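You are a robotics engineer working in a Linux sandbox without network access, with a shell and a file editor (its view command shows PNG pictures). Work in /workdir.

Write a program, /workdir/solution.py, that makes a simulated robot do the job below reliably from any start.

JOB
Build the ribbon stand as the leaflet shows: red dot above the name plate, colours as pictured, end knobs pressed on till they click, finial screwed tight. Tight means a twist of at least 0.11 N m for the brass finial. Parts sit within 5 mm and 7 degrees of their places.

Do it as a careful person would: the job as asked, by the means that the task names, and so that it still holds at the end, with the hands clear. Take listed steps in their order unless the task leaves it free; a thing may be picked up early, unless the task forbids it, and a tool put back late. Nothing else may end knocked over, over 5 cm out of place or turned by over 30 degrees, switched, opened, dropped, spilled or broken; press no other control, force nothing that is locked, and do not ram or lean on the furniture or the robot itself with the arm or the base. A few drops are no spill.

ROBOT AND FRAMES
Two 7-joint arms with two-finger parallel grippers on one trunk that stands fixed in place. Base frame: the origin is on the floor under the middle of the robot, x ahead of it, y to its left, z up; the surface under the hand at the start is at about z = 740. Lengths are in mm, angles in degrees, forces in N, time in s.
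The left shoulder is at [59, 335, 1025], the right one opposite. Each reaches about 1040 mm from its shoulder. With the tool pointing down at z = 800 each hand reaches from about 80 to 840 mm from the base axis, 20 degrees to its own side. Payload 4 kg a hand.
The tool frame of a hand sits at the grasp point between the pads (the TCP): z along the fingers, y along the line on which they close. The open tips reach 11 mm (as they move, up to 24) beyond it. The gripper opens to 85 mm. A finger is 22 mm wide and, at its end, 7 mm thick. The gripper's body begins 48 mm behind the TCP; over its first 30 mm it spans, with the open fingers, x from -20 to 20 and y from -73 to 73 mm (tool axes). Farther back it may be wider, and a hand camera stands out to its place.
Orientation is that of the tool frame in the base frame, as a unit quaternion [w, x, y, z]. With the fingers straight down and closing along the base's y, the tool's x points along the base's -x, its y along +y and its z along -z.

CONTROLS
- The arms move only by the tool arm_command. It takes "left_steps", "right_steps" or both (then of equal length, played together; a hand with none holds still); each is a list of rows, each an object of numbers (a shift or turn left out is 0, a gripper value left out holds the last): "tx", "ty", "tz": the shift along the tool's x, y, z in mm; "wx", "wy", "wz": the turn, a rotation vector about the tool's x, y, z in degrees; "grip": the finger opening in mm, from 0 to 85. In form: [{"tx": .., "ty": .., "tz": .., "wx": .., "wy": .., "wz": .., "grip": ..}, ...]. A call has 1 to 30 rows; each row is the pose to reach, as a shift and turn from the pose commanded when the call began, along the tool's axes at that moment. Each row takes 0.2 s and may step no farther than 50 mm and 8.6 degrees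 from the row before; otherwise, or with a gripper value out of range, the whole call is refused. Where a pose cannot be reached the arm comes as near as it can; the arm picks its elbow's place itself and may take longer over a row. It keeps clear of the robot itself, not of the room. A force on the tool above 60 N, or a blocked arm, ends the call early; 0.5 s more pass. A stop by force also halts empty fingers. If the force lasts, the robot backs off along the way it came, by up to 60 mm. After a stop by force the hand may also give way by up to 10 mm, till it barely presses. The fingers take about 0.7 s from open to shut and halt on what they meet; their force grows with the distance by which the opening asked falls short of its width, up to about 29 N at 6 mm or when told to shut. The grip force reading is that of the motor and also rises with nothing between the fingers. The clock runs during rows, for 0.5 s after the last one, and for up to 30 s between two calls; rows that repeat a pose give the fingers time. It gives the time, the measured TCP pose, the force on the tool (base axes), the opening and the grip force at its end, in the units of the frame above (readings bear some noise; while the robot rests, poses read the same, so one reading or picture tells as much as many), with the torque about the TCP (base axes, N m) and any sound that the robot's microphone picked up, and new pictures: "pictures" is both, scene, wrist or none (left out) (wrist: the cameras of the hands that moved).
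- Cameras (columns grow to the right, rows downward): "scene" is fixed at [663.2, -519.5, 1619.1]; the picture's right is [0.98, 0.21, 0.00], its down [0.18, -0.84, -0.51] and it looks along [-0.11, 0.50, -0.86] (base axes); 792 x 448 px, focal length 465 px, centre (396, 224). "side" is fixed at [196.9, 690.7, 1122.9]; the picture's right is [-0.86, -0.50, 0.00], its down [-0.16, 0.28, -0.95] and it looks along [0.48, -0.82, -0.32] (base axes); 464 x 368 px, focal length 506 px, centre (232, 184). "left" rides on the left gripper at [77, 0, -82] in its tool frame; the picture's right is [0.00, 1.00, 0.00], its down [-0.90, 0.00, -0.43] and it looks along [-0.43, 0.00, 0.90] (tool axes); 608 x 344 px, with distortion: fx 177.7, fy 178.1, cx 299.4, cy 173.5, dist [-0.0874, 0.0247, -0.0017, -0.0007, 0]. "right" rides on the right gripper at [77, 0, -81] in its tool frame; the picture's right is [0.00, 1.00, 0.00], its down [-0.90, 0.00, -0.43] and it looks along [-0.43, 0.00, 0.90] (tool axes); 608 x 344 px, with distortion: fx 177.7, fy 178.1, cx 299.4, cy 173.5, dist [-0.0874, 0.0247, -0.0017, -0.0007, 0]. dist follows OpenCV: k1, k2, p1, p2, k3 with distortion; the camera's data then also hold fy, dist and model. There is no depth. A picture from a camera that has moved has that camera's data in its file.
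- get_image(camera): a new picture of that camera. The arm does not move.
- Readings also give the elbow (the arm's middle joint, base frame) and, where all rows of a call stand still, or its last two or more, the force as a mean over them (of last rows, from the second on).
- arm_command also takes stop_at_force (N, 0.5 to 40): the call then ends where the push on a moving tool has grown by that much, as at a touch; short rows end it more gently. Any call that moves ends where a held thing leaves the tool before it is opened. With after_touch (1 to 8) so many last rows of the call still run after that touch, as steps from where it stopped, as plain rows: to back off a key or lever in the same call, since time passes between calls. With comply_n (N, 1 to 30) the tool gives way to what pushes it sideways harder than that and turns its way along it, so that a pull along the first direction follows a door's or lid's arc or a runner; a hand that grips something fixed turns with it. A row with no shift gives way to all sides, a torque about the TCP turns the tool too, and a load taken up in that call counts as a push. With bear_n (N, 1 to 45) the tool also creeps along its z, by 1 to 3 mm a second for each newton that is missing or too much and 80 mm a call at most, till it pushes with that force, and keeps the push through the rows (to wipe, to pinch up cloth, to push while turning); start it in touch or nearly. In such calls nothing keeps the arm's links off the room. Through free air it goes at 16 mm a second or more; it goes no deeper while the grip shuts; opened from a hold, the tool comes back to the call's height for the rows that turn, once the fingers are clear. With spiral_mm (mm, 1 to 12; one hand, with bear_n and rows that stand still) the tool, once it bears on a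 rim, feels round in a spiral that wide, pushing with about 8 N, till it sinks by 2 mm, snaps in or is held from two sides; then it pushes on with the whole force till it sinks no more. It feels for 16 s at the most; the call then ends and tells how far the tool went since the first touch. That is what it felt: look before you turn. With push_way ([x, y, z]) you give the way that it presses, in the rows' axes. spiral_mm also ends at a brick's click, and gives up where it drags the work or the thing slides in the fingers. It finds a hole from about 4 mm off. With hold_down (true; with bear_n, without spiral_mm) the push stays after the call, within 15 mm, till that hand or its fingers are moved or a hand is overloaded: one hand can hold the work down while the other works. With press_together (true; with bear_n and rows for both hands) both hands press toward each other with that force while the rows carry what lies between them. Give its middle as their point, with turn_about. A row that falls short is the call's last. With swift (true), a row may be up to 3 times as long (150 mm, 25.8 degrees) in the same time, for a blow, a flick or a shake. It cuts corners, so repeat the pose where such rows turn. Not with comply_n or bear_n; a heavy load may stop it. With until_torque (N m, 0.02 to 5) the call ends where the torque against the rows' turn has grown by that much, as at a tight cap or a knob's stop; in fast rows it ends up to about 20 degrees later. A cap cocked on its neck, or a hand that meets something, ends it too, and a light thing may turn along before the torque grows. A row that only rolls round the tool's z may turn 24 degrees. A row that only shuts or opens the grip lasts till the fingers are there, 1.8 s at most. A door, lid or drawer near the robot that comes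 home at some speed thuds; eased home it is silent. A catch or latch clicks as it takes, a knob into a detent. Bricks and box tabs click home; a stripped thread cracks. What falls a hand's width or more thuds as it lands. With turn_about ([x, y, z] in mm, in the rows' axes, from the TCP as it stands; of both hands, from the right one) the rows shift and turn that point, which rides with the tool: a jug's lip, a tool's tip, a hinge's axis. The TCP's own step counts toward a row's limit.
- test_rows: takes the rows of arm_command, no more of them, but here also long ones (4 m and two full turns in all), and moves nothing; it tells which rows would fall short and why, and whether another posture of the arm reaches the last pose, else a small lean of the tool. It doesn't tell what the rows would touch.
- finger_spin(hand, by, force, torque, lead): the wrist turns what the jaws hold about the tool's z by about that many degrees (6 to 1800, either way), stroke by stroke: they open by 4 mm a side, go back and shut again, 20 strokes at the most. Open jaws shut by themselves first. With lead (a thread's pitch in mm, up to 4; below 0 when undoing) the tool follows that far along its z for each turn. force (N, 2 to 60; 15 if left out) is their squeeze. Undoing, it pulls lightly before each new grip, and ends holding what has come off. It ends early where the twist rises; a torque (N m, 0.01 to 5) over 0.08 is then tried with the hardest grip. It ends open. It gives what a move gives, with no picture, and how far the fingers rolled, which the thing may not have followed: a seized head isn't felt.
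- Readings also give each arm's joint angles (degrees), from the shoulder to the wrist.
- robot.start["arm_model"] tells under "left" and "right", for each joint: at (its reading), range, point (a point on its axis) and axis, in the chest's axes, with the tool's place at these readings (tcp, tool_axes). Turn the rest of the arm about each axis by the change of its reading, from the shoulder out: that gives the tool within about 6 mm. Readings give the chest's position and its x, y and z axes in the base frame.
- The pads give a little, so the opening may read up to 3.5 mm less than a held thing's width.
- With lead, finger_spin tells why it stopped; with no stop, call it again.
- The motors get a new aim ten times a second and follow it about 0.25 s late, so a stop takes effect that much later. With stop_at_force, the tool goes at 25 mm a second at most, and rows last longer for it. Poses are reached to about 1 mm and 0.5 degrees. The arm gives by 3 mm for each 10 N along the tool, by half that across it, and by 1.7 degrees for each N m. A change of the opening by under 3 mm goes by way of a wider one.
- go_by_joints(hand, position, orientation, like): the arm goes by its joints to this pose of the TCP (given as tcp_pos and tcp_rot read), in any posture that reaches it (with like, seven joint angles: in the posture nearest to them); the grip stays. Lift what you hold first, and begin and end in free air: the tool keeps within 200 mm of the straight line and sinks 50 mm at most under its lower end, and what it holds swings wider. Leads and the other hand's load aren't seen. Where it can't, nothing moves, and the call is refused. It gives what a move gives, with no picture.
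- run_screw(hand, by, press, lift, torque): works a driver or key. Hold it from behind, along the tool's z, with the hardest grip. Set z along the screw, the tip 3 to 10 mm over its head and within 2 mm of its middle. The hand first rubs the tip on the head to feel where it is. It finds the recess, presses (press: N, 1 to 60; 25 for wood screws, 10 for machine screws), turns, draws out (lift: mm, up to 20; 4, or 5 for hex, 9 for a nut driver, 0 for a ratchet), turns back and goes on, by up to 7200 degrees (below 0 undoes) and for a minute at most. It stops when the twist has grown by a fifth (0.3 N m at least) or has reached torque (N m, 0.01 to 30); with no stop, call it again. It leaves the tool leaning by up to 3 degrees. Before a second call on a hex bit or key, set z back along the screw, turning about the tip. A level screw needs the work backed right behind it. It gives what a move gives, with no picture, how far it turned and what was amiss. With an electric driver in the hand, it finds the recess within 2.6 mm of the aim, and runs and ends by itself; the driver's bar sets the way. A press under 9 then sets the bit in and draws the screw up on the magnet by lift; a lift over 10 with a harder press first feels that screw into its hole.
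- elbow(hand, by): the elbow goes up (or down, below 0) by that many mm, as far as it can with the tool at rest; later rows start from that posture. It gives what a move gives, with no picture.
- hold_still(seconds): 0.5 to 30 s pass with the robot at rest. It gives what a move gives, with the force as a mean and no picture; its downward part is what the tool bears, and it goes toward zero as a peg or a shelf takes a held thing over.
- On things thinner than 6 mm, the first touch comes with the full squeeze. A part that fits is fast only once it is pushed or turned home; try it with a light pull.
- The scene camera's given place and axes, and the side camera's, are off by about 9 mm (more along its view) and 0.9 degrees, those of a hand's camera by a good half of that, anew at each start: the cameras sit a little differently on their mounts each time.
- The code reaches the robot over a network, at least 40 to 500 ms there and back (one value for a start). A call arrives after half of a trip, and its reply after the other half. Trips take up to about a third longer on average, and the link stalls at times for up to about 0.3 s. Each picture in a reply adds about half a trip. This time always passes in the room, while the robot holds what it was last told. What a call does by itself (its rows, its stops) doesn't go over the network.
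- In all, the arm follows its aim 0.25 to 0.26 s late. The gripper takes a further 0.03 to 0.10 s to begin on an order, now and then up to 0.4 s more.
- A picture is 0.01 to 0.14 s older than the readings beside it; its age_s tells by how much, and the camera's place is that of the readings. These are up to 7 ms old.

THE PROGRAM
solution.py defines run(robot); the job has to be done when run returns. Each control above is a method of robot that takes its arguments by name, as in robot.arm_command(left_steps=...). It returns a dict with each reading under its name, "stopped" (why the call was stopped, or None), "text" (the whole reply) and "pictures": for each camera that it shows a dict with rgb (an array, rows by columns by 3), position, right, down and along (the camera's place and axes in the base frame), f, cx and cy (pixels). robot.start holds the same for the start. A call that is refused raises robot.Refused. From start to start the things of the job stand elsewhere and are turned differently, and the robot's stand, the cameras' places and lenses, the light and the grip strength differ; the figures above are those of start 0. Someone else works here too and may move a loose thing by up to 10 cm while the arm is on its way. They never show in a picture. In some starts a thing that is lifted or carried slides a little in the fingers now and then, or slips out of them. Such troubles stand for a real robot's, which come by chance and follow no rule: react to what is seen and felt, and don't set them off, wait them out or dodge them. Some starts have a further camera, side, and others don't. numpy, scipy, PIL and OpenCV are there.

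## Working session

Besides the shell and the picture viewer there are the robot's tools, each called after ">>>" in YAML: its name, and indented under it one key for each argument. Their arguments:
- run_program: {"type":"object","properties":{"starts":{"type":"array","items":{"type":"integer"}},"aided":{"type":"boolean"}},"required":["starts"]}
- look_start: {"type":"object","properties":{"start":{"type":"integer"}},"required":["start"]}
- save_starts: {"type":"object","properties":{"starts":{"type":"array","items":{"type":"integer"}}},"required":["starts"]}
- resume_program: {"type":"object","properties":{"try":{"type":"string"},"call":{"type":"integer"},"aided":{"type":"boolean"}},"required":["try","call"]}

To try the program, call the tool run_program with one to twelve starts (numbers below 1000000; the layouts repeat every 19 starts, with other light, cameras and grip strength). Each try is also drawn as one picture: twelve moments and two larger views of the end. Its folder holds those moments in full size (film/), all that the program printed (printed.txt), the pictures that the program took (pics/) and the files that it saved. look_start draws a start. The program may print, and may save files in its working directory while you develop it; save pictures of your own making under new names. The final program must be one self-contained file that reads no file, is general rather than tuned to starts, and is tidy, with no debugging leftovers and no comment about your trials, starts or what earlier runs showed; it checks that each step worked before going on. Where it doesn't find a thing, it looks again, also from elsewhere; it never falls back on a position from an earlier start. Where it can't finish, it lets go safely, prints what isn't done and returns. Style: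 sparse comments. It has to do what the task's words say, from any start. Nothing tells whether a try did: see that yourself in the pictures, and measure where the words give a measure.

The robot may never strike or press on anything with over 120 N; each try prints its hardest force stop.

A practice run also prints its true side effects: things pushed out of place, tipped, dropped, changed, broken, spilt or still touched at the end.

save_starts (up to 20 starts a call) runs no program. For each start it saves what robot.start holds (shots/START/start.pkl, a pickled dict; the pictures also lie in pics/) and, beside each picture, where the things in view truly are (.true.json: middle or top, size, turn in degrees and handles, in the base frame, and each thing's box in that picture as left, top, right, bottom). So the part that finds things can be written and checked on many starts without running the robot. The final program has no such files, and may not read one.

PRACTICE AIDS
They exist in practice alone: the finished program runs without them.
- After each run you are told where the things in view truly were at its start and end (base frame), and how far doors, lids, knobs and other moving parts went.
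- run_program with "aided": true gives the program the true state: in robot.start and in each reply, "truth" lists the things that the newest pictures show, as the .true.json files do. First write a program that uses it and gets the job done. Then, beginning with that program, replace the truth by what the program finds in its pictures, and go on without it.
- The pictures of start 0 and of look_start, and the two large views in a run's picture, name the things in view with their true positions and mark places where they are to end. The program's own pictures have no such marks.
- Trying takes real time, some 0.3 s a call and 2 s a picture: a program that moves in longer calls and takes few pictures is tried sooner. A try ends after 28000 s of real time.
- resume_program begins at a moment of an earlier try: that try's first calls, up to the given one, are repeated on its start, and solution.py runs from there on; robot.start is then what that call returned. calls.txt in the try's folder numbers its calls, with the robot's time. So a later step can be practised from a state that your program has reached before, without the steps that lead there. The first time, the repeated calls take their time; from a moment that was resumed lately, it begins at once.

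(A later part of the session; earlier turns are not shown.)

>>> run_program:
  starts: [160,161,162,163,164,165,166,167,168,169,170,171]

```text
start 160: the program ran to its end; ended at 1285 s after 530 calls; force stops 0; side effects: none; picture: runs/024_start160/film.png
truly, at the start (base frame, mm): iron foot middle [432.0, -142.0, 761.0], turned 80.0 degrees; wooden post middle [357.0, 140.0, 848.0], turned 30.0 degrees; spool arm middle [455.0, 316.0, 789.0], turned -57.0 degrees; small red ribbon spool middle [561.0, -117.0, 755.0], turned 152.0 degrees; spool arm middle [493.0, 257.0, 789.0], turned -57.0 degrees; small gold ribbon spool middle [598.0, -344.0, 755.0], turned -174.0 degrees; spool arm middle [514.0, 354.0, 789.0], turned -57.0 degrees; small blue ribbon spool middle [590.0, -11.0, 755.0], turned 100.0 degrees; spool arm middle [552.0, 296.0, 789.0], turned -57.0 degrees; small pink ribbon spool middle [387.0, -340.0, 755.0], turned 147.0 degrees; brass finial middle [547.0, -258.0, 758.0], turned -102.0 degrees; end knob middle [361.0, 200.0, 750.0], turned 84.0 degrees; end knob middle [542.0, 63.0, 750.0], turned 25.0 degrees; end knob middle [491.0, 128.0, 750.0], turned -69.0 degrees; end knob middle [430.0, 8.0, 750.0], turned 95.0 degrees; arm holder middle [504.0, 306.0, 755.0], turned -57.0 degrees
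truly, at the end (base frame, mm): iron foot middle [432.0, -142.0, 761.0], turned 80.0 degrees; wooden post middle [432.0, -142.0, 860.0], turned 80.0 degrees; spool arm middle [438.0, -112.0, 933.0], turned 180.0 degrees; small red ribbon spool middle [425.0, -181.0, 818.0], turned -4.0 degrees; spool arm middle [427.0, -173.0, 897.0], turned -20.0 degrees; small gold ribbon spool middle [440.0, -100.0, 854.0], turned -9.0 degrees; spool arm middle [438.0, -112.0, 855.0], turned 180.0 degrees; small blue ribbon spool middle [425.0, -182.0, 896.0], turned 144.0 degrees; spool arm middle [427.0, -173.0, 819.0], turned 180.0 degrees; small pink ribbon spool middle [439.0, -103.0, 932.0], turned 125.0 degrees; brass finial middle [432.0, -142.0, 975.0], turned 24.0 degrees; end knob middle [445.0, -71.0, 854.0], turned -5.0 degrees; end knob middle [420.0, -214.0, 896.0], turned 171.0 degrees; end knob middle [445.0, -71.0, 932.0], turned 176.0 degrees; end knob middle [420.0, -214.0, 818.0], turned -12.0 degrees; arm holder middle [504.0, 306.0, 755.0], turned -57.0 degrees
The ribbon stand is built.

start 161: the program ran to its end; ended at 1877 s after 708 calls; force stops 0; side effects: ribbon spool on the floor; picture: runs/024_start161/film.png
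truly, at the start (base frame, mm): iron foot middle [562.0, 80.0, 761.0], turned -103.0 degrees; wooden post middle [417.0, 177.0, 848.0], turned -131.0 degrees; spool arm middle [500.0, 324.0, 789.0], turned -99.0 degrees; small red ribbon spool middle [406.0, -84.0, 755.0], turned 161.0 degrees; spool arm middle [489.0, 255.0, 789.0], turned -99.0 degrees; small gold ribbon spool middle [611.0, -119.0, 755.0], turned 173.0 degrees; spool arm middle [569.0, 313.0, 789.0], turned -99.0 degrees; small blue ribbon spool middle [382.0, -191.0, 755.0], turned -138.0 degrees; spool arm middle [558.0, 244.0, 789.0], turned -99.0 degrees; small pink ribbon spool middle [702.0, -300.0, 755.0], turned -43.0 degrees; brass finial middle [547.0, -247.0, 758.0], turned 170.0 degrees; end knob middle [649.0, 251.0, 750.0], turned 22.0 degrees; end knob middle [380.0, -7.0, 750.0], turned 43.0 degrees; end knob middle [611.0, -50.0, 750.0], turned -49.0 degrees; end knob middle [517.0, -102.0, 750.0], turned -143.0 degrees; arm holder middle [529.0, 284.0, 755.0], turned -99.0 degrees
truly, at the end (base frame, mm): iron foot middle [563.0, 81.0, 761.0], turned -103.0 degrees; wooden post middle [563.0, 81.0, 860.0], turned -103.0 degrees; spool arm middle [569.0, 111.0, 897.0], turned -15.0 degrees; small red ribbon spool middle [572.0, 119.0, 818.0], turned -14.0 degrees; spool arm middle [555.0, 50.0, 933.0], turned 168.0 degrees; small gold ribbon spool middle [553.0, 42.0, 854.0], turned -14.0 degrees; spool arm middle [570.0, 111.0, 819.0], turned -17.0 degrees; small blue ribbon spool middle [335.0, 673.0, 15.0], turned -143.0 degrees; spool arm middle [555.0, 51.0, 855.0], turned 168.0 degrees; small pink ribbon spool middle [702.0, -300.0, 755.0], turned -43.0 degrees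; end knob middle [649.0, 251.0, 750.0], turned 22.0 degrees; end knob middle [380.0, -7.0, 750.0], turned 43.0 degrees; end knob middle [611.0, -50.0, 750.0], turned -49.0 degrees; end knob middle [517.0, -102.0, 750.0], turned -143.0 degrees; arm holder middle [529.0, 284.0, 755.0], turned -99.0 degrees
At the red spool: the red spool is not where it was.
At the blue spool: the blue spool slipped out of the fingers.
At the blue spool: no such part is to be seen.
At the blue spool: no such part is to be seen.
At the blue spool: no such part is to be seen.
At the blue spool: no such part is to be seen.
At the blue spool: no such part is to be seen.
At the blue spool: no such part is to be seen.
At the blue spool: no such part is to be seen.
Not done: blue spool, pink spool, knob for the red spool, knob for the gold spool, knob for the blue spool, knob for the pink spool.

start 162: the program ran to its end; ended at 1273 s after 549 calls; force stops 0; side effects: none; picture: runs/024_start162/film.png
truly, at the start (base frame, mm): iron foot middle [546.0, 26.0, 761.0], turned 129.0 degrees; wooden post middle [399.0, 291.0, 848.0], turned -157.0 degrees; spool arm middle [501.0, 318.0, 789.0], turned -71.0 degrees; small red ribbon spool middle [464.0, -229.0, 755.0], turned 98.0 degrees; spool arm middle [524.0, 252.0, 789.0], turned -71.0 degrees; small gold ribbon spool middle [632.0, -145.0, 755.0], turned -7.0 degrees; spool arm middle [568.0, 341.0, 789.0], turned -71.0 degrees; small blue ribbon spool middle [480.0, -136.0, 755.0], turned 120.0 degrees; spool arm middle [590.0, 274.0, 789.0], turned -71.0 degrees; small pink ribbon spool middle [368.0, -333.0, 755.0], turned -31.0 degrees; brass finial middle [638.0, -236.0, 758.0], turned -10.0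 degrees; end knob middle [566.0, 176.0, 750.0], turned 74.0 degrees; end knob middle [351.0, -30.0, 750.0], turned -34.0 degrees; end knob middle [391.0, 61.0, 750.0], turned -80.0 degrees; end knob middle [621.0, -336.0, 750.0], turned 72.0 degrees; arm holder middle [546.0, 296.0, 755.0], turned -71.0 degrees
truly, at the end (base frame, mm): iron foot middle [545.0, 25.0, 761.0], turned 90.0 degrees; wooden post middle [544.0, 25.0, 860.0], turned 90.0 degrees; spool arm middle [545.0, 56.0, 933.0], turned -10.0 degrees; small red ribbon spool middle [544.0, -15.0, 818.0], turned 99.0 degrees; spool arm middle [544.0, -6.0, 897.0], turned -171.0 degrees; small gold ribbon spool middle [545.0, 68.0, 854.0], turned 179.0 degrees; spool arm middle [545.0, 56.0, 855.0], turned -11.0 degrees; small blue ribbon spool middle [544.0, -15.0, 896.0], turned 159.0 degrees; spool arm middle [544.0, -6.0, 819.0], turned 180.0 degrees; small pink ribbon spool middle [545.0, 64.0, 932.0], turned 179.0 degrees; brass finial middle [544.0, 25.0, 975.0], turned 35.0 degrees; end knob middle [545.0, 98.0, 854.0], turned 176.0 degrees; end knob middle [544.0, -48.0, 896.0], turned -177.0 degrees; end knob middle [545.0, 98.0, 932.0], turned -178.0 degrees; end knob middle [544.0, -48.0, 818.0], turned 8.0 degrees; arm holder middle [545.0, 296.0, 755.0], turned -71.0 degrees
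At the finial: the blue spool is not where it was.
The ribbon stand is built.

start 163: the program ran to its end; ended at 1361 s after 507 calls; force stops 0; side effects: none; picture: runs/024_start163/film.png
truly, at the start (base frame, mm): iron foot middle [530.0, 13.0, 761.0], turned 96.0 degrees; wooden post middle [542.0, 184.0, 848.0], turned -51.0 degrees; spool arm middle [332.0, 109.0, 789.0], turned -88.0 degrees; small red ribbon spool middle [639.0, -401.0, 755.0], turned 171.0 degrees; spool arm middle [334.0, 39.0, 789.0], turned -88.0 degrees; small gold ribbon spool middle [400.0, -150.0, 755.0], turned -12.0 degrees; spool arm middle [402.0, 111.0, 789.0], turned -88.0 degrees; small blue ribbon spool middle [527.0, -231.0, 755.0], turned -4.0 degrees; spool arm middle [404.0, 41.0, 789.0], turned -88.0 degrees; small pink ribbon spool middle [524.0, -383.0, 755.0], turned -120.0 degrees; brass finial middle [314.0, -366.0, 758.0], turned 15.0 degrees; end knob middle [245.0, 102.0, 750.0], turned -6.0 degrees; end knob middle [425.0, -65.0, 750.0], turned 81.0 degrees; end knob middle [278.0, -159.0, 750.0], turned -126.0 degrees; end knob middle [368.0, -226.0, 750.0], turned 162.0 degrees; arm holder middle [368.0, 75.0, 755.0], turned -88.0 degrees
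truly, at the end (base frame, mm): iron foot middle [530.0, 13.0, 761.0], turned 96.0 degrees; wooden post middle [530.0, 13.0, 860.0], turned 96.0 degrees; spool arm middle [527.0, 44.0, 933.0], turned -174.0 degrees; small red ribbon spool middle [534.0, -26.0, 818.0], turned 6.0 degrees; spool arm middle [533.0, -18.0, 897.0], turned 6.0 degrees; small gold ribbon spool middle [526.0, 53.0, 854.0], turned -175.0 degrees; spool arm middle [527.0, 44.0, 855.0], turned -165.0 degrees; small blue ribbon spool middle [534.0, -28.0, 896.0], turned 12.0 degrees; spool arm middle [533.0, -18.0, 819.0], turned -4.0 degrees; small pink ribbon spool middle [525.0, 52.0, 932.0], turned 5.0 degrees; brass finial middle [530.0, 13.0, 975.0], turned 5.0 degrees; end knob middle [523.0, 85.0, 854.0], turned -180.0 degrees; end knob middle [522.0, 85.0, 932.0], turned -174.0 degrees; end knob middle [537.0, -59.0, 896.0], turned 6.0 degrees; end knob middle [537.0, -59.0, 818.0], turned 8.0 degrees
At the blue spool: the blue spool is not where it was.
The ribbon stand is built.

start 164: the program ran to its end; ended at 1439 s after 621 calls; force stops 0; side effects: none; picture: runs/024_start164/film.png
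truly, at the start (base frame, mm): iron foot middle [440.0, 117.0, 761.0], turned -88.0 degrees; wooden post middle [660.0, 353.0, 848.0], turned -33.0 degrees; spool arm middle [343.0, 366.0, 789.0], turned -76.0 degrees; small red ribbon spool middle [693.0, -281.0, 755.0], turned -52.0 degrees; spool arm middle [360.0, 299.0, 789.0], turned -76.0 degrees; small gold ribbon spool middle [510.0, -203.0, 755.0], turned 117.0 degrees; spool arm middle [411.0, 384.0, 789.0], turned -76.0 degrees; small blue ribbon spool middle [611.0, 163.0, 755.0], turned -133.0 degrees; spool arm middle [428.0, 316.0, 789.0], turned -76.0 degrees; small pink ribbon spool middle [419.0, -196.0, 755.0], turned -120.0 degrees; brass finial middle [512.0, -34.0, 758.0], turned -48.0 degrees; end knob middle [325.0, 151.0, 750.0], turned 151.0 degrees; end knob middle [337.0, 97.0, 750.0], turned -97.0 degrees; end knob middle [408.0, -69.0, 750.0], turned -60.0 degrees; end knob middle [531.0, -101.0, 750.0], turned 101.0 degrees; arm holder middle [385.0, 341.0, 755.0], turned -76.0 degrees
truly, at the end (base frame, mm): iron foot middle [440.0, 117.0, 761.0], turned -88.0 degrees; wooden post middle [440.0, 117.0, 860.0], turned -88.0 degrees; spool arm middle [439.0, 148.0, 897.0], turned -18.0 degrees; small red ribbon spool middle [439.0, 157.0, 818.0], turned -4.0 degrees; spool arm middle [441.0, 86.0, 933.0], turned -177.0 degrees; small gold ribbon spool middle [441.0, 78.0, 854.0], turned -179.0 degrees; spool arm middle [439.0, 148.0, 819.0], turned -8.0 degrees; small blue ribbon spool middle [439.0, 158.0, 896.0], turned 0.0 degrees; spool arm middle [441.0, 86.0, 855.0], turned -177.0 degrees; small pink ribbon spool middle [441.0, 79.0, 932.0], turned 1.0 degrees; brass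 finial middle [440.0, 117.0, 975.0], turned -16.0 degrees; end knob middle [437.0, 190.0, 818.0], turned -3.0 degrees; end knob middle [437.0, 190.0, 896.0], turned -173.0 degrees; end knob middle [443.0, 45.0, 932.0], turned -108.0 degrees; end knob middle [443.0, 45.0, 854.0], turned 160.0 degrees; arm holder middle [385.0, 342.0, 755.0], turned -75.0 degrees
At the gold spool: the gold spool slipped out of the fingers.
At the knob for the red spool: the knob slipped out of the fingers.
At the knob for the gold spool: the knob slipped out of the fingers.
The ribbon stand is built.

start 165: the program ran to its end; ended at 1376 s after 540 calls; force stops 0; side effects: none; picture: runs/024_start165/film.png
truly, at the start (base frame, mm): iron foot middle [562.0, 151.0, 761.0], turned -13.0 degrees; wooden post middle [740.0, 349.0, 848.0], turned -104.0 degrees; spool arm middle [490.0, 346.0, 789.0], turned -85.0 degrees; small red ribbon spool middle [533.0, -385.0, 755.0], turned 12.0 degrees; spool arm middle [497.0, 277.0, 789.0], turned -85.0 degrees; small gold ribbon spool middle [502.0, -201.0, 755.0], turned 128.0 degrees; spool arm middle [560.0, 353.0, 789.0], turned -85.0 degrees; small blue ribbon spool middle [395.0, -154.0, 755.0], turned -76.0 degrees; spool arm middle [567.0, 283.0, 789.0], turned -85.0 degrees; small pink ribbon spool middle [630.0, -55.0, 755.0], turned 31.0 degrees; brass finial middle [584.0, -246.0, 758.0], turned -110.0 degrees; end knob middle [445.0, 208.0, 750.0], turned -82.0 degrees; end knob middle [413.0, 93.0, 750.0], turned -97.0 degrees; end knob middle [418.0, 23.0, 750.0], turned 49.0 degrees; end knob middle [583.0, -149.0, 750.0], turned 64.0 degrees; arm holder middle [529.0, 315.0, 755.0],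 turned -85.0 degrees
truly, at the end (base frame, mm): iron foot middle [561.0, 70.0, 761.0], turned -90.0 degrees; wooden post middle [562.0, 70.0, 860.0], turned -90.0 degrees; spool arm middle [562.0, 101.0, 897.0], turned -10.0 degrees; small red ribbon spool middle [562.0, 111.0, 818.0], turned 179.0 degrees; spool arm middle [562.0, 39.0, 933.0], turned -10.0 degrees; small gold ribbon spool middle [562.0, 30.0, 854.0], turned 6.0 degrees; spool arm middle [562.0, 101.0, 819.0], turned -3.0 degrees; small blue ribbon spool middle [562.0, 110.0, 896.0], turned -179.0 degrees; spool arm middle [562.0, 39.0, 855.0], turned -179.0 degrees; small pink ribbon spool middle [562.0, 30.0, 932.0], turned 179.0 degrees; brass finial middle [562.0, 70.0, 975.0], turned -33.0 degrees; end knob middle [562.0, 143.0, 818.0], turned -178.0 degrees; end knob middle [562.0, 143.0, 896.0], turned -176.0 degrees; end knob middle [562.0, -3.0, 932.0], turned 179.0 degrees; end knob middle [562.0, -3.0, 854.0], turned 176.0 degrees; arm holder middle [528.0, 314.0, 755.0], turned -85.0 degrees
At the red spool: the red spool is not where it was.
The ribbon stand is built.

start 166: the program ran to its end; ended at 1211 s after 517 calls; force stops 0; side effects: none; picture: runs/024_start166/film.png
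truly, at the start (base frame, mm): iron foot middle [447.0, 47.0, 761.0], turned 105.0 degrees; wooden post middle [590.0, 286.0, 848.0], turned -84.0 degrees; spool arm middle [325.0, 254.0, 789.0], turned -72.0 degrees; small red ribbon spool middle [302.0, -320.0, 755.0], turned -1.0 degrees; spool arm middle [346.0, 188.0, 789.0], turned -72.0 degrees; small gold ribbon spool middle [539.0, -438.0, 755.0], turned -174.0 degrees; spool arm middle [392.0, 276.0, 789.0], turned -72.0 degrees; small blue ribbon spool middle [428.0, -130.0, 755.0], turned -125.0 degrees; spool arm middle [413.0, 209.0, 789.0], turned -72.0 degrees; small pink ribbon spool middle [460.0, -236.0, 755.0], turned -174.0 degrees; brass finial middle [366.0, -336.0, 758.0], turned 171.0 degrees; end knob middle [256.0, 172.0, 750.0], turned 36.0 degrees; end knob middle [332.0, 124.0, 750.0], turned -20.0 degrees; end knob middle [274.0, 57.0, 750.0], turned -132.0 degrees; end knob middle [341.0, -165.0, 750.0], turned 104.0 degrees; arm holder middle [369.0, 232.0, 755.0], turned -72.0 degrees
truly, at the end (base frame, mm): iron foot middle [447.0, 47.0, 761.0], turned 105.0 degrees; wooden post middle [445.0, 51.0, 860.0], turned -75.0 degrees; spool arm middle [325.0, 255.0, 789.0], turned -72.0 degrees; small red ribbon spool middle [302.0, -320.0, 755.0], turned -1.0 degrees; spool arm middle [346.0, 188.0, 789.0], turned -72.0 degrees; small gold ribbon spool middle [539.0, -438.0, 755.0], turned -174.0 degrees; spool arm middle [392.0, 276.0, 789.0], turned -72.0 degrees; small blue ribbon spool middle [428.0, -130.0, 755.0], turned -125.0 degrees; spool arm middle [413.0, 208.0, 789.0], turned -77.0 degrees; small pink ribbon spool middle [460.0, -236.0, 755.0], turned -174.0 degrees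; brass finial middle [366.0, -336.0, 758.0], turned 171.0 degrees; end knob middle [256.0, 172.0, 750.0], turned 36.0 degrees; end knob middle [339.0, 123.0, 750.0], turned 8.0 degrees; end knob middle [274.0, 57.0, 750.0], turned -132.0 degrees; end knob middle [341.0, -165.0, 750.0], turned 104.0 degrees; arm holder middle [369.0, 232.0, 755.0], turned -72.0 degrees
At the post: the post slipped out of the fingers.
At the post: it does not go on.
At the post: the post had to be put down where it was.
At the post: it does not go home.
At the post: it does not go home.
At the post: it does not go home.
At the post: the post did not stay on.
At the post: no such part is to be seen.
Not done: post, finial, arm for the pink spool, arm for the blue spool, arm for the gold spool, arm for the red spool, red spool, gold spool, blue spool, pink spool, knob for the red spool, knob for the gold spool, knob for the blue spool, knob for the pink spool.

start 167: the program ran to its end; ended at 1272 s after 501 calls; force stops 0; side effects: none; picture: runs/024_start167/film.png
truly, at the start (base frame, mm): iron foot middle [493.0, -44.0, 761.0], turned -179.0 degrees; wooden post middle [592.0, 238.0, 848.0], turned -82.0 degrees; spool arm middle [378.0, 282.0, 789.0], turned -105.0 degrees; small red ribbon spool middle [353.0, -29.0, 755.0], turned 170.0 degrees; spool arm middle [360.0, 215.0, 789.0], turned -105.0 degrees; small gold ribbon spool middle [594.0, -373.0, 755.0], turned 126.0 degrees; spool arm middle [445.0, 264.0, 789.0], turned -105.0 degrees; small blue ribbon spool middle [455.0, -286.0, 755.0], turned 41.0 degrees; spool arm middle [427.0, 197.0, 789.0], turned -105.0 degrees; small pink ribbon spool middle [615.0, -242.0, 755.0], turned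 -73.0 degrees; brass finial middle [806.0, -267.0, 758.0], turned 42.0 degrees; end knob middle [527.0, 169.0, 750.0], turned -152.0 degrees; end knob middle [565.0, 74.0, 750.0], turned 43.0 degrees; end knob middle [621.0, 18.0, 750.0], turned 159.0 degrees; end knob middle [609.0, -99.0, 750.0], turned -154.0 degrees; arm holder middle [403.0, 239.0, 755.0], turned -105.0 degrees
truly, at the end (base frame, mm): iron foot middle [494.0, -44.0, 761.0], turned -90.0 degrees; wooden post middle [494.0, -44.0, 860.0], turned -90.0 degrees; spool arm middle [494.0, -13.0, 897.0], turned -10.0 degrees; small red ribbon spool middle [494.0, -3.0, 818.0], turned -1.0 degrees; spool arm middle [494.0, -75.0, 855.0], turned -2.0 degrees; small gold ribbon spool middle [494.0, -83.0, 854.0], turned 1.0 degrees; spool arm middle [494.0, -12.0, 819.0], turned -10.0 degrees; small blue ribbon spool middle [494.0, -2.0, 896.0], turned 174.0 degrees; spool arm middle [494.0, -75.0, 933.0], turned -3.0 degrees; small pink ribbon spool middle [494.0, -82.0, 932.0], turned -177.0 degrees; brass finial middle [494.0, -44.0, 975.0], turned 133.0 degrees; end knob middle [494.0, 29.0, 818.0], turned -1.0 degrees; end knob middle [494.0, 29.0, 896.0], turned 178.0 degrees; end knob middle [494.0, -116.0, 932.0], turned 1.0 degrees; end knob middle [495.0, -116.0, 854.0], turned 1.0 degrees; arm holder middle [401.0, 240.0, 755.0], turned -105.0 degrees
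The ribbon stand is built.

start 168: the program ran to its end; ended at 1225 s after 462 calls; force stops 0; side effects: none; picture: runs/024_start168/film.png
truly, at the start (base frame, mm): iron foot middle [597.0, -23.0, 761.0], turned 97.0 degrees; wooden post middle [784.0, 253.0, 848.0], turned 77.0 degrees; spool arm middle [523.0, 334.0, 789.0], turned -79.0 degrees; small red ribbon spool middle [466.0, -374.0, 755.0], turned 113.0 degrees; spool arm middle [537.0, 266.0, 789.0], turned -79.0 degrees; small gold ribbon spool middle [623.0, -164.0, 755.0], turned 8.0 degrees; spool arm middle [592.0, 348.0, 789.0], turned -79.0 degrees; small blue ribbon spool middle [607.0, -272.0, 755.0], turned 72.0 degrees; spool arm middle [606.0, 279.0, 789.0], turned -79.0 degrees; small pink ribbon spool middle [483.0, -250.0, 755.0], turned -75.0 degrees; brass finial middle [650.0, -380.0, 758.0], turned -130.0 degrees; end knob middle [463.0, 401.0, 750.0], turned -117.0 degrees; end knob middle [404.0, 28.0, 750.0], turned -83.0 degrees; end knob middle [473.0, -132.0, 750.0], turned 93.0 degrees; end knob middle [707.0, -50.0, 750.0], turned -127.0 degrees; arm holder middle [564.0, 307.0, 755.0], turned -79.0 degrees
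truly, at the end (base frame, mm): iron foot middle [597.0, -23.0, 761.0], turned 97.0 degrees; wooden post middle [598.0, -23.0, 860.0], turned 97.0 degrees; spool arm middle [594.0, 8.0, 933.0], turned -3.0 degrees; small red ribbon spool middle [603.0, -62.0, 818.0], turned 10.0 degrees; spool arm middle [601.0, -54.0, 897.0], turned -174.0 degrees; small gold ribbon spool middle [593.0, 17.0, 854.0], turned -73.0 degrees; spool arm middle [594.0, 8.0, 855.0], turned -3.0 degrees; small blue ribbon spool middle [603.0, -63.0, 896.0], turned 31.0 degrees; spool arm middle [601.0, -54.0, 819.0], turned -172.0 degrees; small pink ribbon spool middle [593.0, 18.0, 932.0], turned -170.0 degrees; brass finial middle [598.0, -23.0, 975.0], turned 162.0 degrees; end knob middle [589.0, 50.0, 854.0], turned 4.0 degrees; end knob middle [606.0, -95.0, 896.0], turned 2.0 degrees; end knob middle [607.0, -95.0, 818.0], turned 178.0 degrees; end knob middle [589.0, 50.0, 932.0], turned 4.0 degrees; arm holder middle [564.0, 307.0, 755.0], turned -78.0 degrees
The ribbon stand is built.

start 169: the program ran to its end; ended at 1249 s after 512 calls; force stops 0; side effects: none; picture: runs/024_start169/film.png
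truly, at the start (base frame, mm): iron foot middle [595.0, 44.0, 761.0], turned 110.0 degrees; wooden post middle [478.0, 347.0, 848.0], turned -55.0 degrees; spool arm middle [413.0, 250.0, 789.0], turned -91.0 degrees; small red ribbon spool middle [372.0, -237.0, 755.0], turned -3.0 degrees; spool arm middle [412.0, 180.0, 789.0], turned -91.0 degrees; small gold ribbon spool middle [506.0, -374.0, 755.0], turned -104.0 degrees; spool arm middle [483.0, 249.0, 789.0], turned -91.0 degrees; small blue ribbon spool middle [699.0, -398.0, 755.0], turned 41.0 degrees; spool arm middle [482.0, 179.0, 789.0], turned -91.0 degrees; small pink ribbon spool middle [647.0, -276.0, 755.0], turned -167.0 degrees; brass finial middle [491.0, -136.0, 758.0], turned -138.0 degrees; end knob middle [603.0, 185.0, 750.0], turned -96.0 degrees; end knob middle [412.0, 70.0, 750.0], turned -164.0 degrees; end knob middle [415.0, -172.0, 750.0], turned -64.0 degrees; end knob middle [668.0, -114.0, 750.0], turned 162.0 degrees; arm holder middle [447.0, 214.0, 755.0], turned -91.0 degrees
truly, at the end (base frame, mm): iron foot middle [594.0, 42.0, 761.0], turned 90.0 degrees; wooden post middle [595.0, 43.0, 860.0], turned 90.0 degrees; spool arm middle [594.0, 74.0, 933.0], turned -10.0 degrees; small red ribbon spool middle [594.0, 2.0, 818.0], turned -179.0 degrees; spool arm middle [595.0, 12.0, 897.0], turned -180.0 degrees; small gold ribbon spool middle [594.0, 85.0, 854.0], turned -2.0 degrees; spool arm middle [594.0, 74.0, 855.0], turned -10.0 degrees; small blue ribbon spool middle [595.0, 3.0, 896.0], turned 174.0 degrees; spool arm middle [595.0, 11.0, 819.0], turned -10.0 degrees; small pink ribbon spool middle [595.0, 82.0, 932.0], turned 1.0 degrees; brass finial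 middle [595.0, 43.0, 975.0], turned -128.0 degrees; end knob middle [594.0, 115.0, 932.0], turned -5.0 degrees; end knob middle [594.0, 115.0, 854.0], turned -2.0 degrees; end knob middle [595.0, -30.0, 818.0], turned -166.0 degrees; end knob middle [595.0, -30.0, 896.0], turned 0.0 degrees; arm holder middle [447.0, 213.0, 755.0], turned -90.0 degrees
The ribbon stand is built.

start 170: the program ran to its end; ended at 1373 s after 560 calls; force stops 0; side effects: none; picture: runs/024_start170/film.png
truly, at the start (base frame, mm): iron foot middle [516.0, -42.0, 761.0], turned 14.0 degrees; wooden post middle [742.0, 270.0, 848.0], turned 80.0 degrees; spool arm middle [488.0, 204.0, 789.0], turned -55.0 degrees; small red ribbon spool middle [812.0, -364.0, 755.0], turned 51.0 degrees; spool arm middle [528.0, 146.0, 789.0], turned -55.0 degrees; small gold ribbon spool middle [444.0, -433.0, 755.0], turned 175.0 degrees; spool arm middle [545.0, 244.0, 789.0], turned -55.0 degrees; small blue ribbon spool middle [695.0, -212.0, 755.0], turned -159.0 degrees; spool arm middle [585.0, 187.0, 789.0], turned -55.0 degrees; small pink ribbon spool middle [629.0, -380.0, 755.0], turned 27.0 degrees; brass finial middle [484.0, -185.0, 758.0], turned -139.0 degrees; end knob middle [689.0, 81.0, 750.0], turned 148.0 degrees; end knob middle [393.0, 43.0, 750.0], turned -71.0 degrees; end knob middle [389.0, -137.0, 750.0], turned -162.0 degrees; end knob middle [665.0, -133.0, 750.0], turned 94.0 degrees; arm holder middle [536.0, 195.0, 755.0], turned -55.0 degrees
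truly, at the end (base frame, mm): iron foot middle [516.0, -21.0, 761.0], turned 90.0 degrees; wooden post middle [516.0, -21.0, 860.0], turned 90.0 degrees; spool arm middle [516.0, 10.0, 933.0], turned -180.0 degrees; small red ribbon spool middle [516.0, -61.0, 818.0], turned 92.0 degrees; spool arm middle [516.0, -52.0, 897.0], turned 178.0 degrees; small gold ribbon spool middle [516.0, 20.0, 854.0], turned 1.0 degrees; spool arm middle [516.0, 10.0, 855.0], turned -170.0 degrees; small blue ribbon spool middle [516.0, -60.0, 896.0], turned -2.0 degrees; spool arm middle [516.0, -52.0, 819.0], turned -177.0 degrees; small pink ribbon spool middle [517.0, 21.0, 932.0], turned -180.0 degrees; brass finial middle [516.0, -21.0, 975.0], turned -45.0 degrees; end knob middle [516.0, 52.0, 932.0], turned 2.0 degrees; end knob middle [516.0, 52.0, 854.0], turned -177.0 degrees; end knob middle [517.0, -94.0, 818.0], turned 0.0 degrees; end knob middle [516.0, -93.0, 896.0], turned 11.0 degrees
At the finial: the finial slipped out of the fingers.
The ribbon stand is built.

start 171: the program ran to its end; ended at 1403 s after 543 calls; force stops 0; side effects: none; picture: runs/024_start171/film.png
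truly, at the start (base frame, mm): iron foot middle [617.0, -41.0, 761.0], turned -46.0 degrees; wooden post middle [702.0, 268.0, 848.0], turned -84.0 degrees; spool arm middle [555.0, 180.0, 789.0], turned -84.0 degrees; small red ribbon spool middle [630.0, -207.0, 755.0], turned -127.0 degrees; spool arm middle [563.0, 110.0, 789.0], turned -84.0 degrees; small gold ribbon spool middle [762.0, -311.0, 755.0], turned 128.0 degrees; spool arm middle [625.0, 188.0, 789.0], turned -84.0 degrees; small blue ribbon spool middle [413.0, -325.0, 755.0], turned -138.0 degrees; spool arm middle [633.0, 118.0, 789.0], turned -84.0 degrees; small pink ribbon spool middle [650.0, -323.0, 755.0], turned -168.0 degrees; brass finial middle [570.0, -298.0, 758.0], turned -49.0 degrees; end knob middle [438.0, 162.0, 750.0], turned 93.0 degrees; end knob middle [466.0, -107.0, 750.0], turned -163.0 degrees; end knob middle [462.0, 73.0, 750.0], turned -70.0 degrees; end knob middle [403.0, -120.0, 750.0], turned -132.0 degrees; arm holder middle [594.0, 149.0, 755.0], turned -84.0 degrees
truly, at the end (base frame, mm): iron foot middle [596.0, -41.0, 761.0], turned -90.0 degrees; wooden post middle [596.0, -41.0, 860.0], turned -90.0 degrees; spool arm middle [596.0, -10.0, 897.0], turned -10.0 degrees; small red ribbon spool middle [596.0, -2.0, 818.0], turned 1.0 degrees; spool arm middle [596.0, -72.0, 933.0], turned 179.0 degrees; small gold ribbon spool middle [596.0, -81.0, 854.0], turned -3.0 degrees; spool arm middle [596.0, -10.0, 819.0], turned -10.0 degrees; small blue ribbon spool middle [596.0, -2.0, 896.0], turned -2.0 degrees; spool arm middle [596.0, -72.0, 855.0], turned 179.0 degrees; small pink ribbon spool middle [596.0, -81.0, 932.0], turned -2.0 degrees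; brass finial middle [596.0, -41.0, 975.0], turned 86.0 degrees; end knob middle [597.0, 32.0, 818.0], turned 6.0 degrees; end knob middle [595.0, -114.0, 854.0], turned -1.0 degrees; end knob middle [596.0, 32.0, 896.0], turned 179.0 degrees; end knob middle [596.0, -114.0, 932.0], turned -1.0 degrees
At the knob for the gold spool: the knob is not where it was.
At the knob for the blue spool: the knob slipped out of the fingers.
The ribbon stand is built.
```

```bash
cd /workdir; ls runs/024_start166 | head; ls runs/024_start166/pics | wc -l; cut -c1-150 runs/024_start166/calls.txt | sed -n '1,5p'; grep -n -i "left the\|leaves\|thud\|stopped" runs/024_start166/calls.txt | cut -c1-200 | head -30
```

```text
calls.txt
film
film.png
pics
printed.txt
solution.py
170
1 1.5 s arm_command
2 3.0 s arm_command
3 6.4 s go_by_joints
4 9.7 s go_by_joints
5 11.5 s arm_command
```

View /workdir/runs/024_start166/film.png

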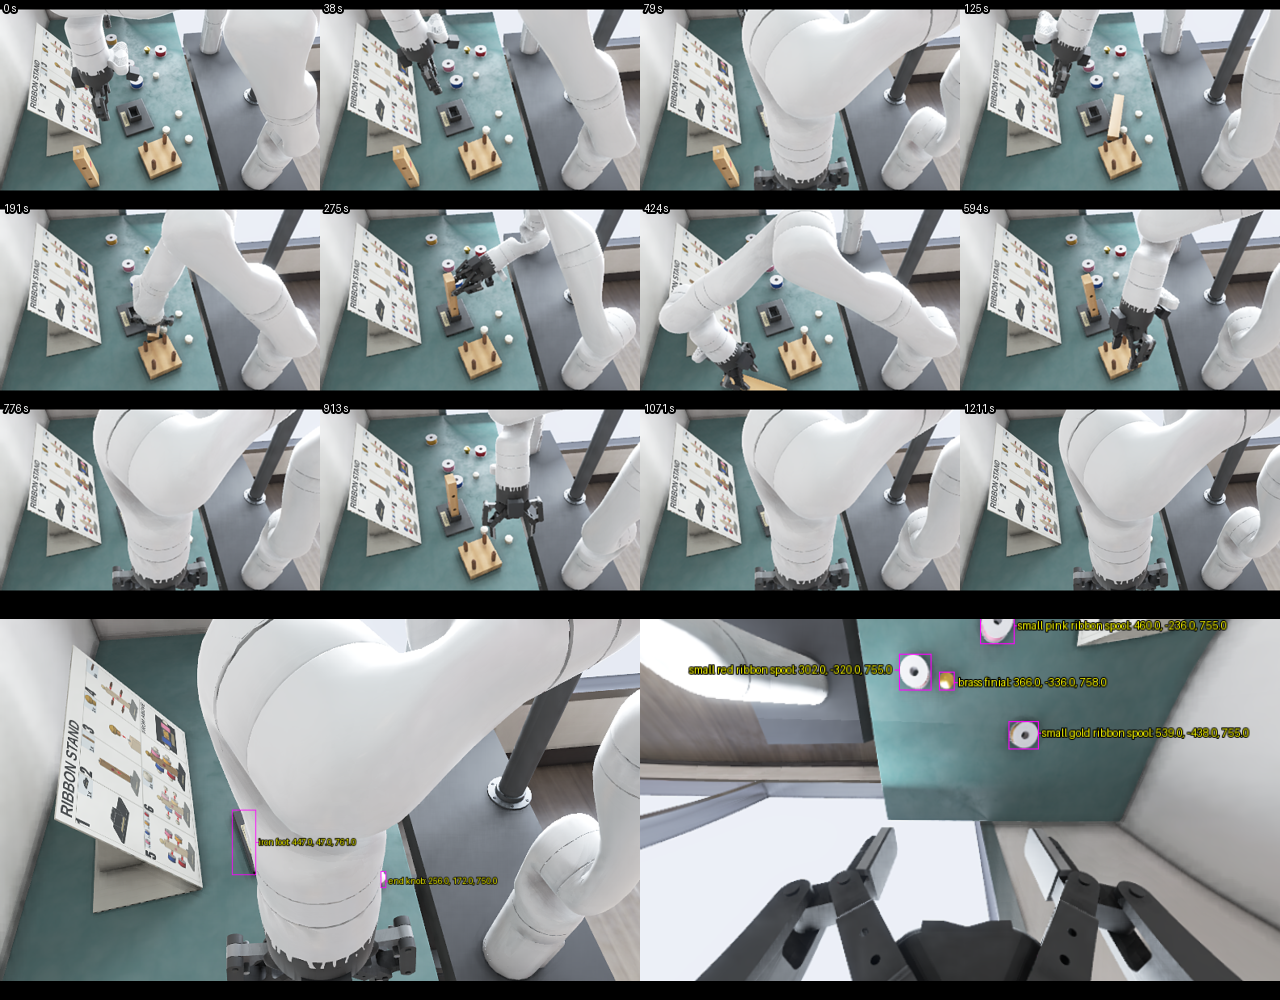

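```bash
cd /workdir && sh build.sh dev && cat src/b_shapes.py && sed -n '95,185p' src/c_view.py
```

```text
2021 solution.py
# ---------------------------------------------------------------- the parts

class Shape:
    """Solids for sight and clearance, the edges and tints that show, and the ways to lie."""

    def __init__(self, name, solids, edges=(), length=0.0, radius=0.0, tints=(), rests=(), twins=(), leans=(),
                 stands=True):
        self.name, self.solids, self.edges = name, solids, np.vstack([np.zeros((0, 6)), *edges])
        self.length, self.radius, self.tints = length, radius, tints
        self.bulk = np.hypot(length / 2, radius)
        self.round = all(isinstance(solid, Cone) for solid in solids)
        self.rests, self.leans = ([Pose((TABLE + height) * Z, turn(by)) @ Pose(-length / 2 * Z) for by, height in ways]
                                  for ways in ([(0 * Z, length / 2)] * stands + list(rests), leans))
        self.twins = [Pose().turned(turn(180 * axis), length / 2 * Z) for axis in twins]


def lathed(name, cones, rings, **more):
    cones = [Cone(*cone) for cone in cones]
    return Shape(name, cones, [ring((0, 0, z), r) for z, r in rings], cones[-1].z1,
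                 max(cone.r0 for cone in cones), **more)


# The stand's frame: x along the arms, the name plate and the red dot toward -y.
# As the leaflet shows it: colour, side and the hole's height on the post.
PEGS = (("red", -1, 68.0), ("gold", 1, 104.0), ("blue", -1, 146.0), ("pink", 1, 182.0))
PLATE, SOCKET, POST_TOP, DOT = 12.0, 42.0, 205.0, 124.3
TENON, SHOULDER, THREAD = 30.0, 70.0, 6.0
PLAY = 1.9  # degrees by which the post rocks in the foot, and an arm in the post

_slab, _socket = Box((-75, 75), (-55, 55), (0, PLATE)), Box((-27.5, 27.5), (-21.5, 21.5), (PLATE, 38.5))
_rims = _slab.lines() + frame((-27.5, 27.5), (-21.5, 21.5), SOCKET) + frame((-20.5, 20.5), (-14.5, 14.5), 38.5)
_label = frame((-36, 36), (-48, -29), PLATE + 0.5)
FOOT = Shape("foot", [_slab, _socket], [rim[1::3] for rim in _rims] + _label + 2 * _label[1::2],
             SOCKET, 93, ["iron"], twins=[Z])
_beam = Box((-20, 20), (-14, 14), (0, POST_TOP))
POST = Shape("post", [_beam, Cone(POST_TOP, 216, 2.8)],
             _beam.lines() + [ring((20 * side, 0, z), 5.9, Y, Z) for _, side, z in PEGS]
             + [ring((0, -14, DOT), 9, X, Z)], 216, 25, ["beech"], [(90 * X, 14), (90 * Y, 20)], [X, Y, Z])
_block = Box((-57, 57), (-57, 57), (0, 30))
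HOLDER = Shape("holder", [_block], _block.lines(), 30, 81, ["beech"])
HOLES = [Pose(place) for place in grid((-35, 35), (-35, 35), [8])]
_page = Pose((0, -96, 1), turn(-28 * X))
LEAFLET = Shape("leaflet", [Box((-210, 210), (-93, 96), (1, 6)), Placed(Box((-210, 210), (0, 40), (0, 299)), _page)],
                [line(*_page.out(ends)) for ends in ([(-210, 0, 0), (210, 0, 0)], [(-210, 0, 0), (-210, 0, 200)],
                                                     [(210, 0, 0), (210, 0, 200)])], 265, 232, ["paper"])
ARM = lathed("arm", [(0, 2, 4.2, 6), (2, TENON, 6), (TENON, 69, 7.5), (69, SHOULDER, 7.5, 6.5), (SHOULDER, 82, 4)],
             [(1.5, 6), (TENON, 7.5), (69, 7.5), (81.5, 3.8)],
             tints=["walnut", "gloss"], rests=[(90 * Y, 7.5)], twins=[X], stands=False)
SPOOL = lathed("spool", [(0, 1.5, 28), (1.5, 28.5, 25), (28.5, 30, 28)], [(0, 28.1), (0, 7.9), (30, 28.1), (30, 7.9)],
               tints=["white", "red", "gold", "blue", "pink"], rests=[(90 * Y, 28)], leans=[(19 * Y, 23), (45 * Y, 30)])
KNOB = lathed("knob", [(0, 17, 14), (17, 21, 14, 8.5)], [(0, 14), (17, 14), (0, 4.1)],
              tints=["white"], rests=[(90 * Y, 14), (180 * Y, 10.5)], twins=[X], leans=[(40 * Y, 16)])
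FINIAL = lathed("finial", [(0, 11, 9), (11, 15, 9, 14.5), (15, 25, 14.5), (25, 32, 14.5, 9), (32, 36, 9, 1)],
                [(0, 9), (15, 14.5), (25, 14.5)], tints=["brass"],
                rests=[(sign * tilt * Y, height) for tilt, height in ((76, 14.5), (131, 17)) for sign in (1, -1)],
                leans=[(98 * Y, 15)])


class Thing:
    def __init__(self, shape, pose, colour=None, host=None):
        self.shape, self.pose, self.colour, self.host = shape, pose, colour, host

    def __str__(self):
        return f"{self.colour} {self.shape.name}" if self.colour else self.shape.name

    @property
    def middle(self):
        return self.pose.p + self.shape.length / 2 * self.pose.axis

    @property
    def upright(self):
        return self.pose.axis[2] > 0.9

    @property
    def balls(self):
        points = self.pose.out(self.shape.edges[::7, :3])
        return np.c_[points, np.zeros(len(points))]

    def at(self, pose):
        return Thing(self.shape, pose, self.colour)

    def distance(self, points):
        local = self.pose.into(points)
        return np.min([solid.distance(local) for solid in self.shape.solids], 0)

    def cuts(self, other):
        return other.distance(self.middle) < 3 or np.mean(other.distance(self.balls[:, :3]) < -5) > 0.1

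    def hides(self, eye, points, grow):
        way, bulk = self.middle - eye, self.shape.bulk + max(grow, 0)
        hidden = (unit(points - eye) @ way) ** 2 > way @ way - bulk ** 2
        if hidden.any():
            eye, local = self.pose.into(eye), self.pose.into(points[hidden])
            hidden[hidden] = np.any([solid.hides(eye, local, grow) for solid in self.shape.solids], 0)
        return hidden

    def edges(self, eye):
        """Points and tangents of the edges that face the eye."""
        local = self.pose.into(eye)
        rows = np.vstack([self.shape.edges] + [e for s in self.shape.solids for e in s.outline(local)])
        points, tangents = self.pose.out(rows[:, :3]), rows[:, 3:] @ self.pose.R.T
        shown = ~self.hides(eye, points, -0.25) & (np.abs((unit(points - eye) * tangents).sum(1)) < cos(15))
        return points[shown], tangents[shown]


def tip_reach(opening):
    """How far the finger tips reach beyond the TCP."""
    return np.sqrt(57.15 ** 2 - (opening / 2 - 4.9) ** 2) - 32.5


@functools.lru_cache(None)
def hand_balls(opening):
    """Balls, as middle and radius in the tool frame, that cover the gripper, its camera and the wrist."""
    tip, half = tip_reach(opening), opening / 2
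    balls = [(0, 0, -88, 42), (0, 0, -125, 44), (0, 0, -165, 46), (0, 0, -205, 48), (0, 0, -250, 52),
             (0, 0, -310, 64), (78, 0, -101, 27), (50, 0, -112, 22), (-44, 0, -101, 27)]
    for s in (-1, 1):
        balls += [(x, s * (half + 4), tip - back, 4.5) for x in (-7, 7) for back in (4, 15, 28)]
        balls += [(0, s * (half + 8), tip - back, 8.5) for back in (14, 28)]
        balls += [(0, s * (half + 13), tip - 54, 22), (0, s * (half / 2 + 31), -66, 24), (58, s * 25, -152, 30)]
    return np.array(balls, float)


def gripper(pose, opening):
    tip, half = tip_reach(opening), opening / 2
    solids = [Box((-20, 20), (-66, 66), (-100, -48)), Box((-32, 32), (-40, 40), (-100, -58))]
    for s in (-1, 1):
        solids += [Box((-11, 11), (s * half, s * (half + 7)), (tip - 38, tip)),
                   Box((-9, 9), (s * half, s * (half + 14)), (tip - 38, tip - 5)),
                   Box((-19, 19), (s * (half - 2), s * (half + 32)), (-60, tip - 37)),
                   Box((-19, 19), (s * max(half - 16, 0), s * half), (-60, tip - 47))]
    return Thing(Shape("gripper", solids, radius=125), pose)


        pixels = self.project(points)
        along = unit(self.project(points + 0.2 * tangents) - pixels)
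        return points, pixels, along[:, ::-1] * (1, -1)

    def steps(self, pixels, normals, reach):
        """Offset along each normal to the likeliest step in colour, and that step's strength."""
        offsets = np.arange(-reach - 1, reach + 1.01, 0.5)
        strip = sample(self.vivid, pixels[:, None] + offsets[:, None] * normals[:, None])
        rise = norm(strip[:, 2:] - strip[:, :-2])
        before, here, after = rise[:, :-2], rise[:, 1:-1], rise[:, 2:]
        strength = here / np.sqrt(strip[:, 2:-2].mean(-1) + 20) * ((here >= before) & (here > after))
        merit = np.sqrt(np.minimum(strength, 4)) * np.exp(-0.7 * (offsets[2:-2] / reach) ** 2)
        best = np.arange(len(pixels)), merit.argmax(1)
        bend = np.minimum(before[best] - 2 * here[best] + after[best], -1e-6)
        fraction = np.clip((before[best] - after[best]) / (2 * bend), -0.5, 0.5)
        return offsets[2:-2][best[1]] + 0.5 * fraction, strength[best]


def evidence(thing, views, others):
    """How many of a thing's edge points in sight lie on an edge in the pictures, and how many there are."""
    hits = count = 0
    for view in views:
        points, pixels, normals = view.edges(thing, others)
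        if len(points):
            slack = max(1.0, 0.8 * view.focal[0] / norm(thing.middle - view.pose.p))
            miss, strength = view.steps(pixels, normals, 1.5)
            at = pixels + miss[:, None] * normals
            over, along = (norm(sample(view.vivid, at + v) - sample(view.vivid, at - v))
                           for v in (0.7 * normals, normals[:, ::-1] * (0.7, -0.7)))
            hits += np.sum(np.clip((strength - 0.25) / 0.4, 0, 1) * (abs(miss) < slack) * (along < 0.45 * over))
            count += len(points)
    return hits, count


def agreement(thing, views, others):
    hits, count = evidence(thing, views, others)
    return hits / max(count, 20)


def merit(thing, views, others):
    return np.dot(evidence(thing, views, others), (1, -0.4))


def freedoms(shifts=(), turns=(), mm=30.0, degrees=30.0, lever=(0, 0, 0)):
    """Columns of the motions that a fit may use, each as long as is likely."""
    columns = [np.r_[mm * v, 0, 0, 0] for v in shifts]
    columns += [np.radians(degrees) * np.r_[cross(v, lever), v] for v in turns]
    return np.array(columns).reshape(-1, 6).T


def fit(bodies, views, others=(), reaches=(5, 3, 2, 1.5), mounts=()):
    """Moves bodies, each (things, freedoms), and camera mounts till the edges match the views."""
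    slack = freedoms((X, Y, Z), (X, Y, Z), 6, 1.5)
    starts = np.cumsum([0] + [free.shape[1] for _, free in bodies] + [6] * len(mounts))
    others = list(others) + [t for things, _ in bodies for t in things if t not in others]
    total = np.zeros(starts[-1])
    for reach in reaches:
        slopes, misses, trusts = [], [], []
        for view, (k, (things, free)) in itertools.product(views, enumerate(bodies)):
            points, pixels, normals = map(np.vstack, zip(*[view.edges(t, others) for t in things]))
            if len(points) < 4:
                continue
            miss, strength = view.steps(pixels, normals, reach)
            pull = np.stack([((view.project(points + 0.1 * v) - pixels) * normals).sum(1) / 0.1
                             for v in (X, Y, Z)], 1)
            slope = np.zeros((len(points), len(total)))
            slope[:, starts[k]:starts[k + 1]] = np.hstack([pull, np.cross(points - things[0].middle, pull)]) @ free
            if view.mount in mounts:
                at, camera = starts[len(bodies) + mounts.index(view.mount)], view.pose
                twist = np.cross(points - camera.p, pull)
                slope[:, at:at + 6] = -np.hstack([pull @ camera.R, twist @ camera.R]) @ slack
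            slopes.append(slope)
            misses.append(miss)
            trusts.append(np.clip((strength - 0.3) / 1.7, 0, 1))
        if not slopes:
            return
        slope, miss, trust = np.vstack(slopes), np.concatenate(misses), np.concatenate(trusts)
        step = np.zeros(len(total))
        for spread in reach * vec(1, 0.6, 0.4, 0.3, 0.25, 0.25):
            weighed = slope.T * (trust / (1 + ((miss - slope @ step) / spread) ** 2))
            step = np.linalg.solve(weighed @ slope + np.eye(len(total)), weighed @ miss - total)
        total += step
        for k, (things, free) in enumerate(bodies):
            motion, about = free @ step[starts[k]:starts[k + 1]], things[0].middle
            for thing in things:
                thing.pose = thing.pose.turned(turn(np.degrees(motion[3:])), about).shifted(motion[:3])
        for mount, at in zip(mounts, starts[len(bodies):]):
            motion = slack @ step[at:at + 6]
            mount.pose = mount.pose @ Pose(motion[:3], turn(np.degrees(motion[3:])))
```

>>> run_program:
  starts: [166]
  aided: true

```text
start 166: the program ran to its end; ended at 1398 s after 539 calls; force stops 0; side effects: none; picture: runs/025_start166/film.png
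truly, at the start (base frame, mm): iron foot middle [447.0, 47.0, 761.0], turned 105.0 degrees; wooden post middle [590.0, 286.0, 848.0], turned -84.0 degrees; spool arm middle [325.0, 254.0, 789.0], turned -72.0 degrees; small red ribbon spool middle [302.0, -320.0, 755.0], turned -1.0 degrees; spool arm middle [346.0, 188.0, 789.0], turned -72.0 degrees; small gold ribbon spool middle [539.0, -438.0, 755.0], turned -174.0 degrees; spool arm middle [392.0, 276.0, 789.0], turned -72.0 degrees; small blue ribbon spool middle [428.0, -130.0, 755.0], turned -125.0 degrees; spool arm middle [413.0, 209.0, 789.0], turned -72.0 degrees; small pink ribbon spool middle [460.0, -236.0, 755.0], turned -174.0 degrees; brass finial middle [366.0, -336.0, 758.0], turned 171.0 degrees; end knob middle [256.0, 172.0, 750.0], turned 36.0 degrees; end knob middle [332.0, 124.0, 750.0], turned -20.0 degrees; end knob middle [274.0, 57.0, 750.0], turned -132.0 degrees; end knob middle [341.0, -165.0, 750.0], turned 104.0 degrees; arm holder middle [369.0, 232.0, 755.0], turned -72.0 degrees
truly, at the end (base frame, mm): iron foot middle [447.0, 47.0, 761.0], turned 105.0 degrees; wooden post middle [446.0, 47.0, 860.0], turned 105.0 degrees; spool arm middle [438.0, 77.0, 933.0], turned -166.0 degrees; small red ribbon spool middle [456.0, 9.0, 818.0], turned -164.0 degrees; spool arm middle [454.0, 17.0, 897.0], turned -165.0 degrees; small gold ribbon spool middle [436.0, 87.0, 854.0], turned 15.0 degrees; spool arm middle [438.0, 77.0, 855.0], turned -162.0 degrees; small blue ribbon spool middle [456.0, 9.0, 896.0], turned 13.0 degrees; spool arm middle [454.0, 17.0, 819.0], turned -165.0 degrees; small pink ribbon spool middle [436.0, 86.0, 932.0], turned 17.0 degrees; brass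 finial middle [446.0, 47.0, 975.0], turned -69.0 degrees; end knob middle [427.0, 117.0, 854.0], turned 23.0 degrees; end knob middle [428.0, 117.0, 932.0], turned -166.0 degrees; end knob middle [465.0, -23.0, 896.0], turned 15.0 degrees; end knob middle [465.0, -24.0, 818.0], turned -172.0 degrees; arm holder middle [370.0, 230.0, 755.0], turned -72.0 degrees
At the pink spool: the pink spool was not between the fingers.
The ribbon stand is built.
calls 539 clock 1398 cpu 54
```

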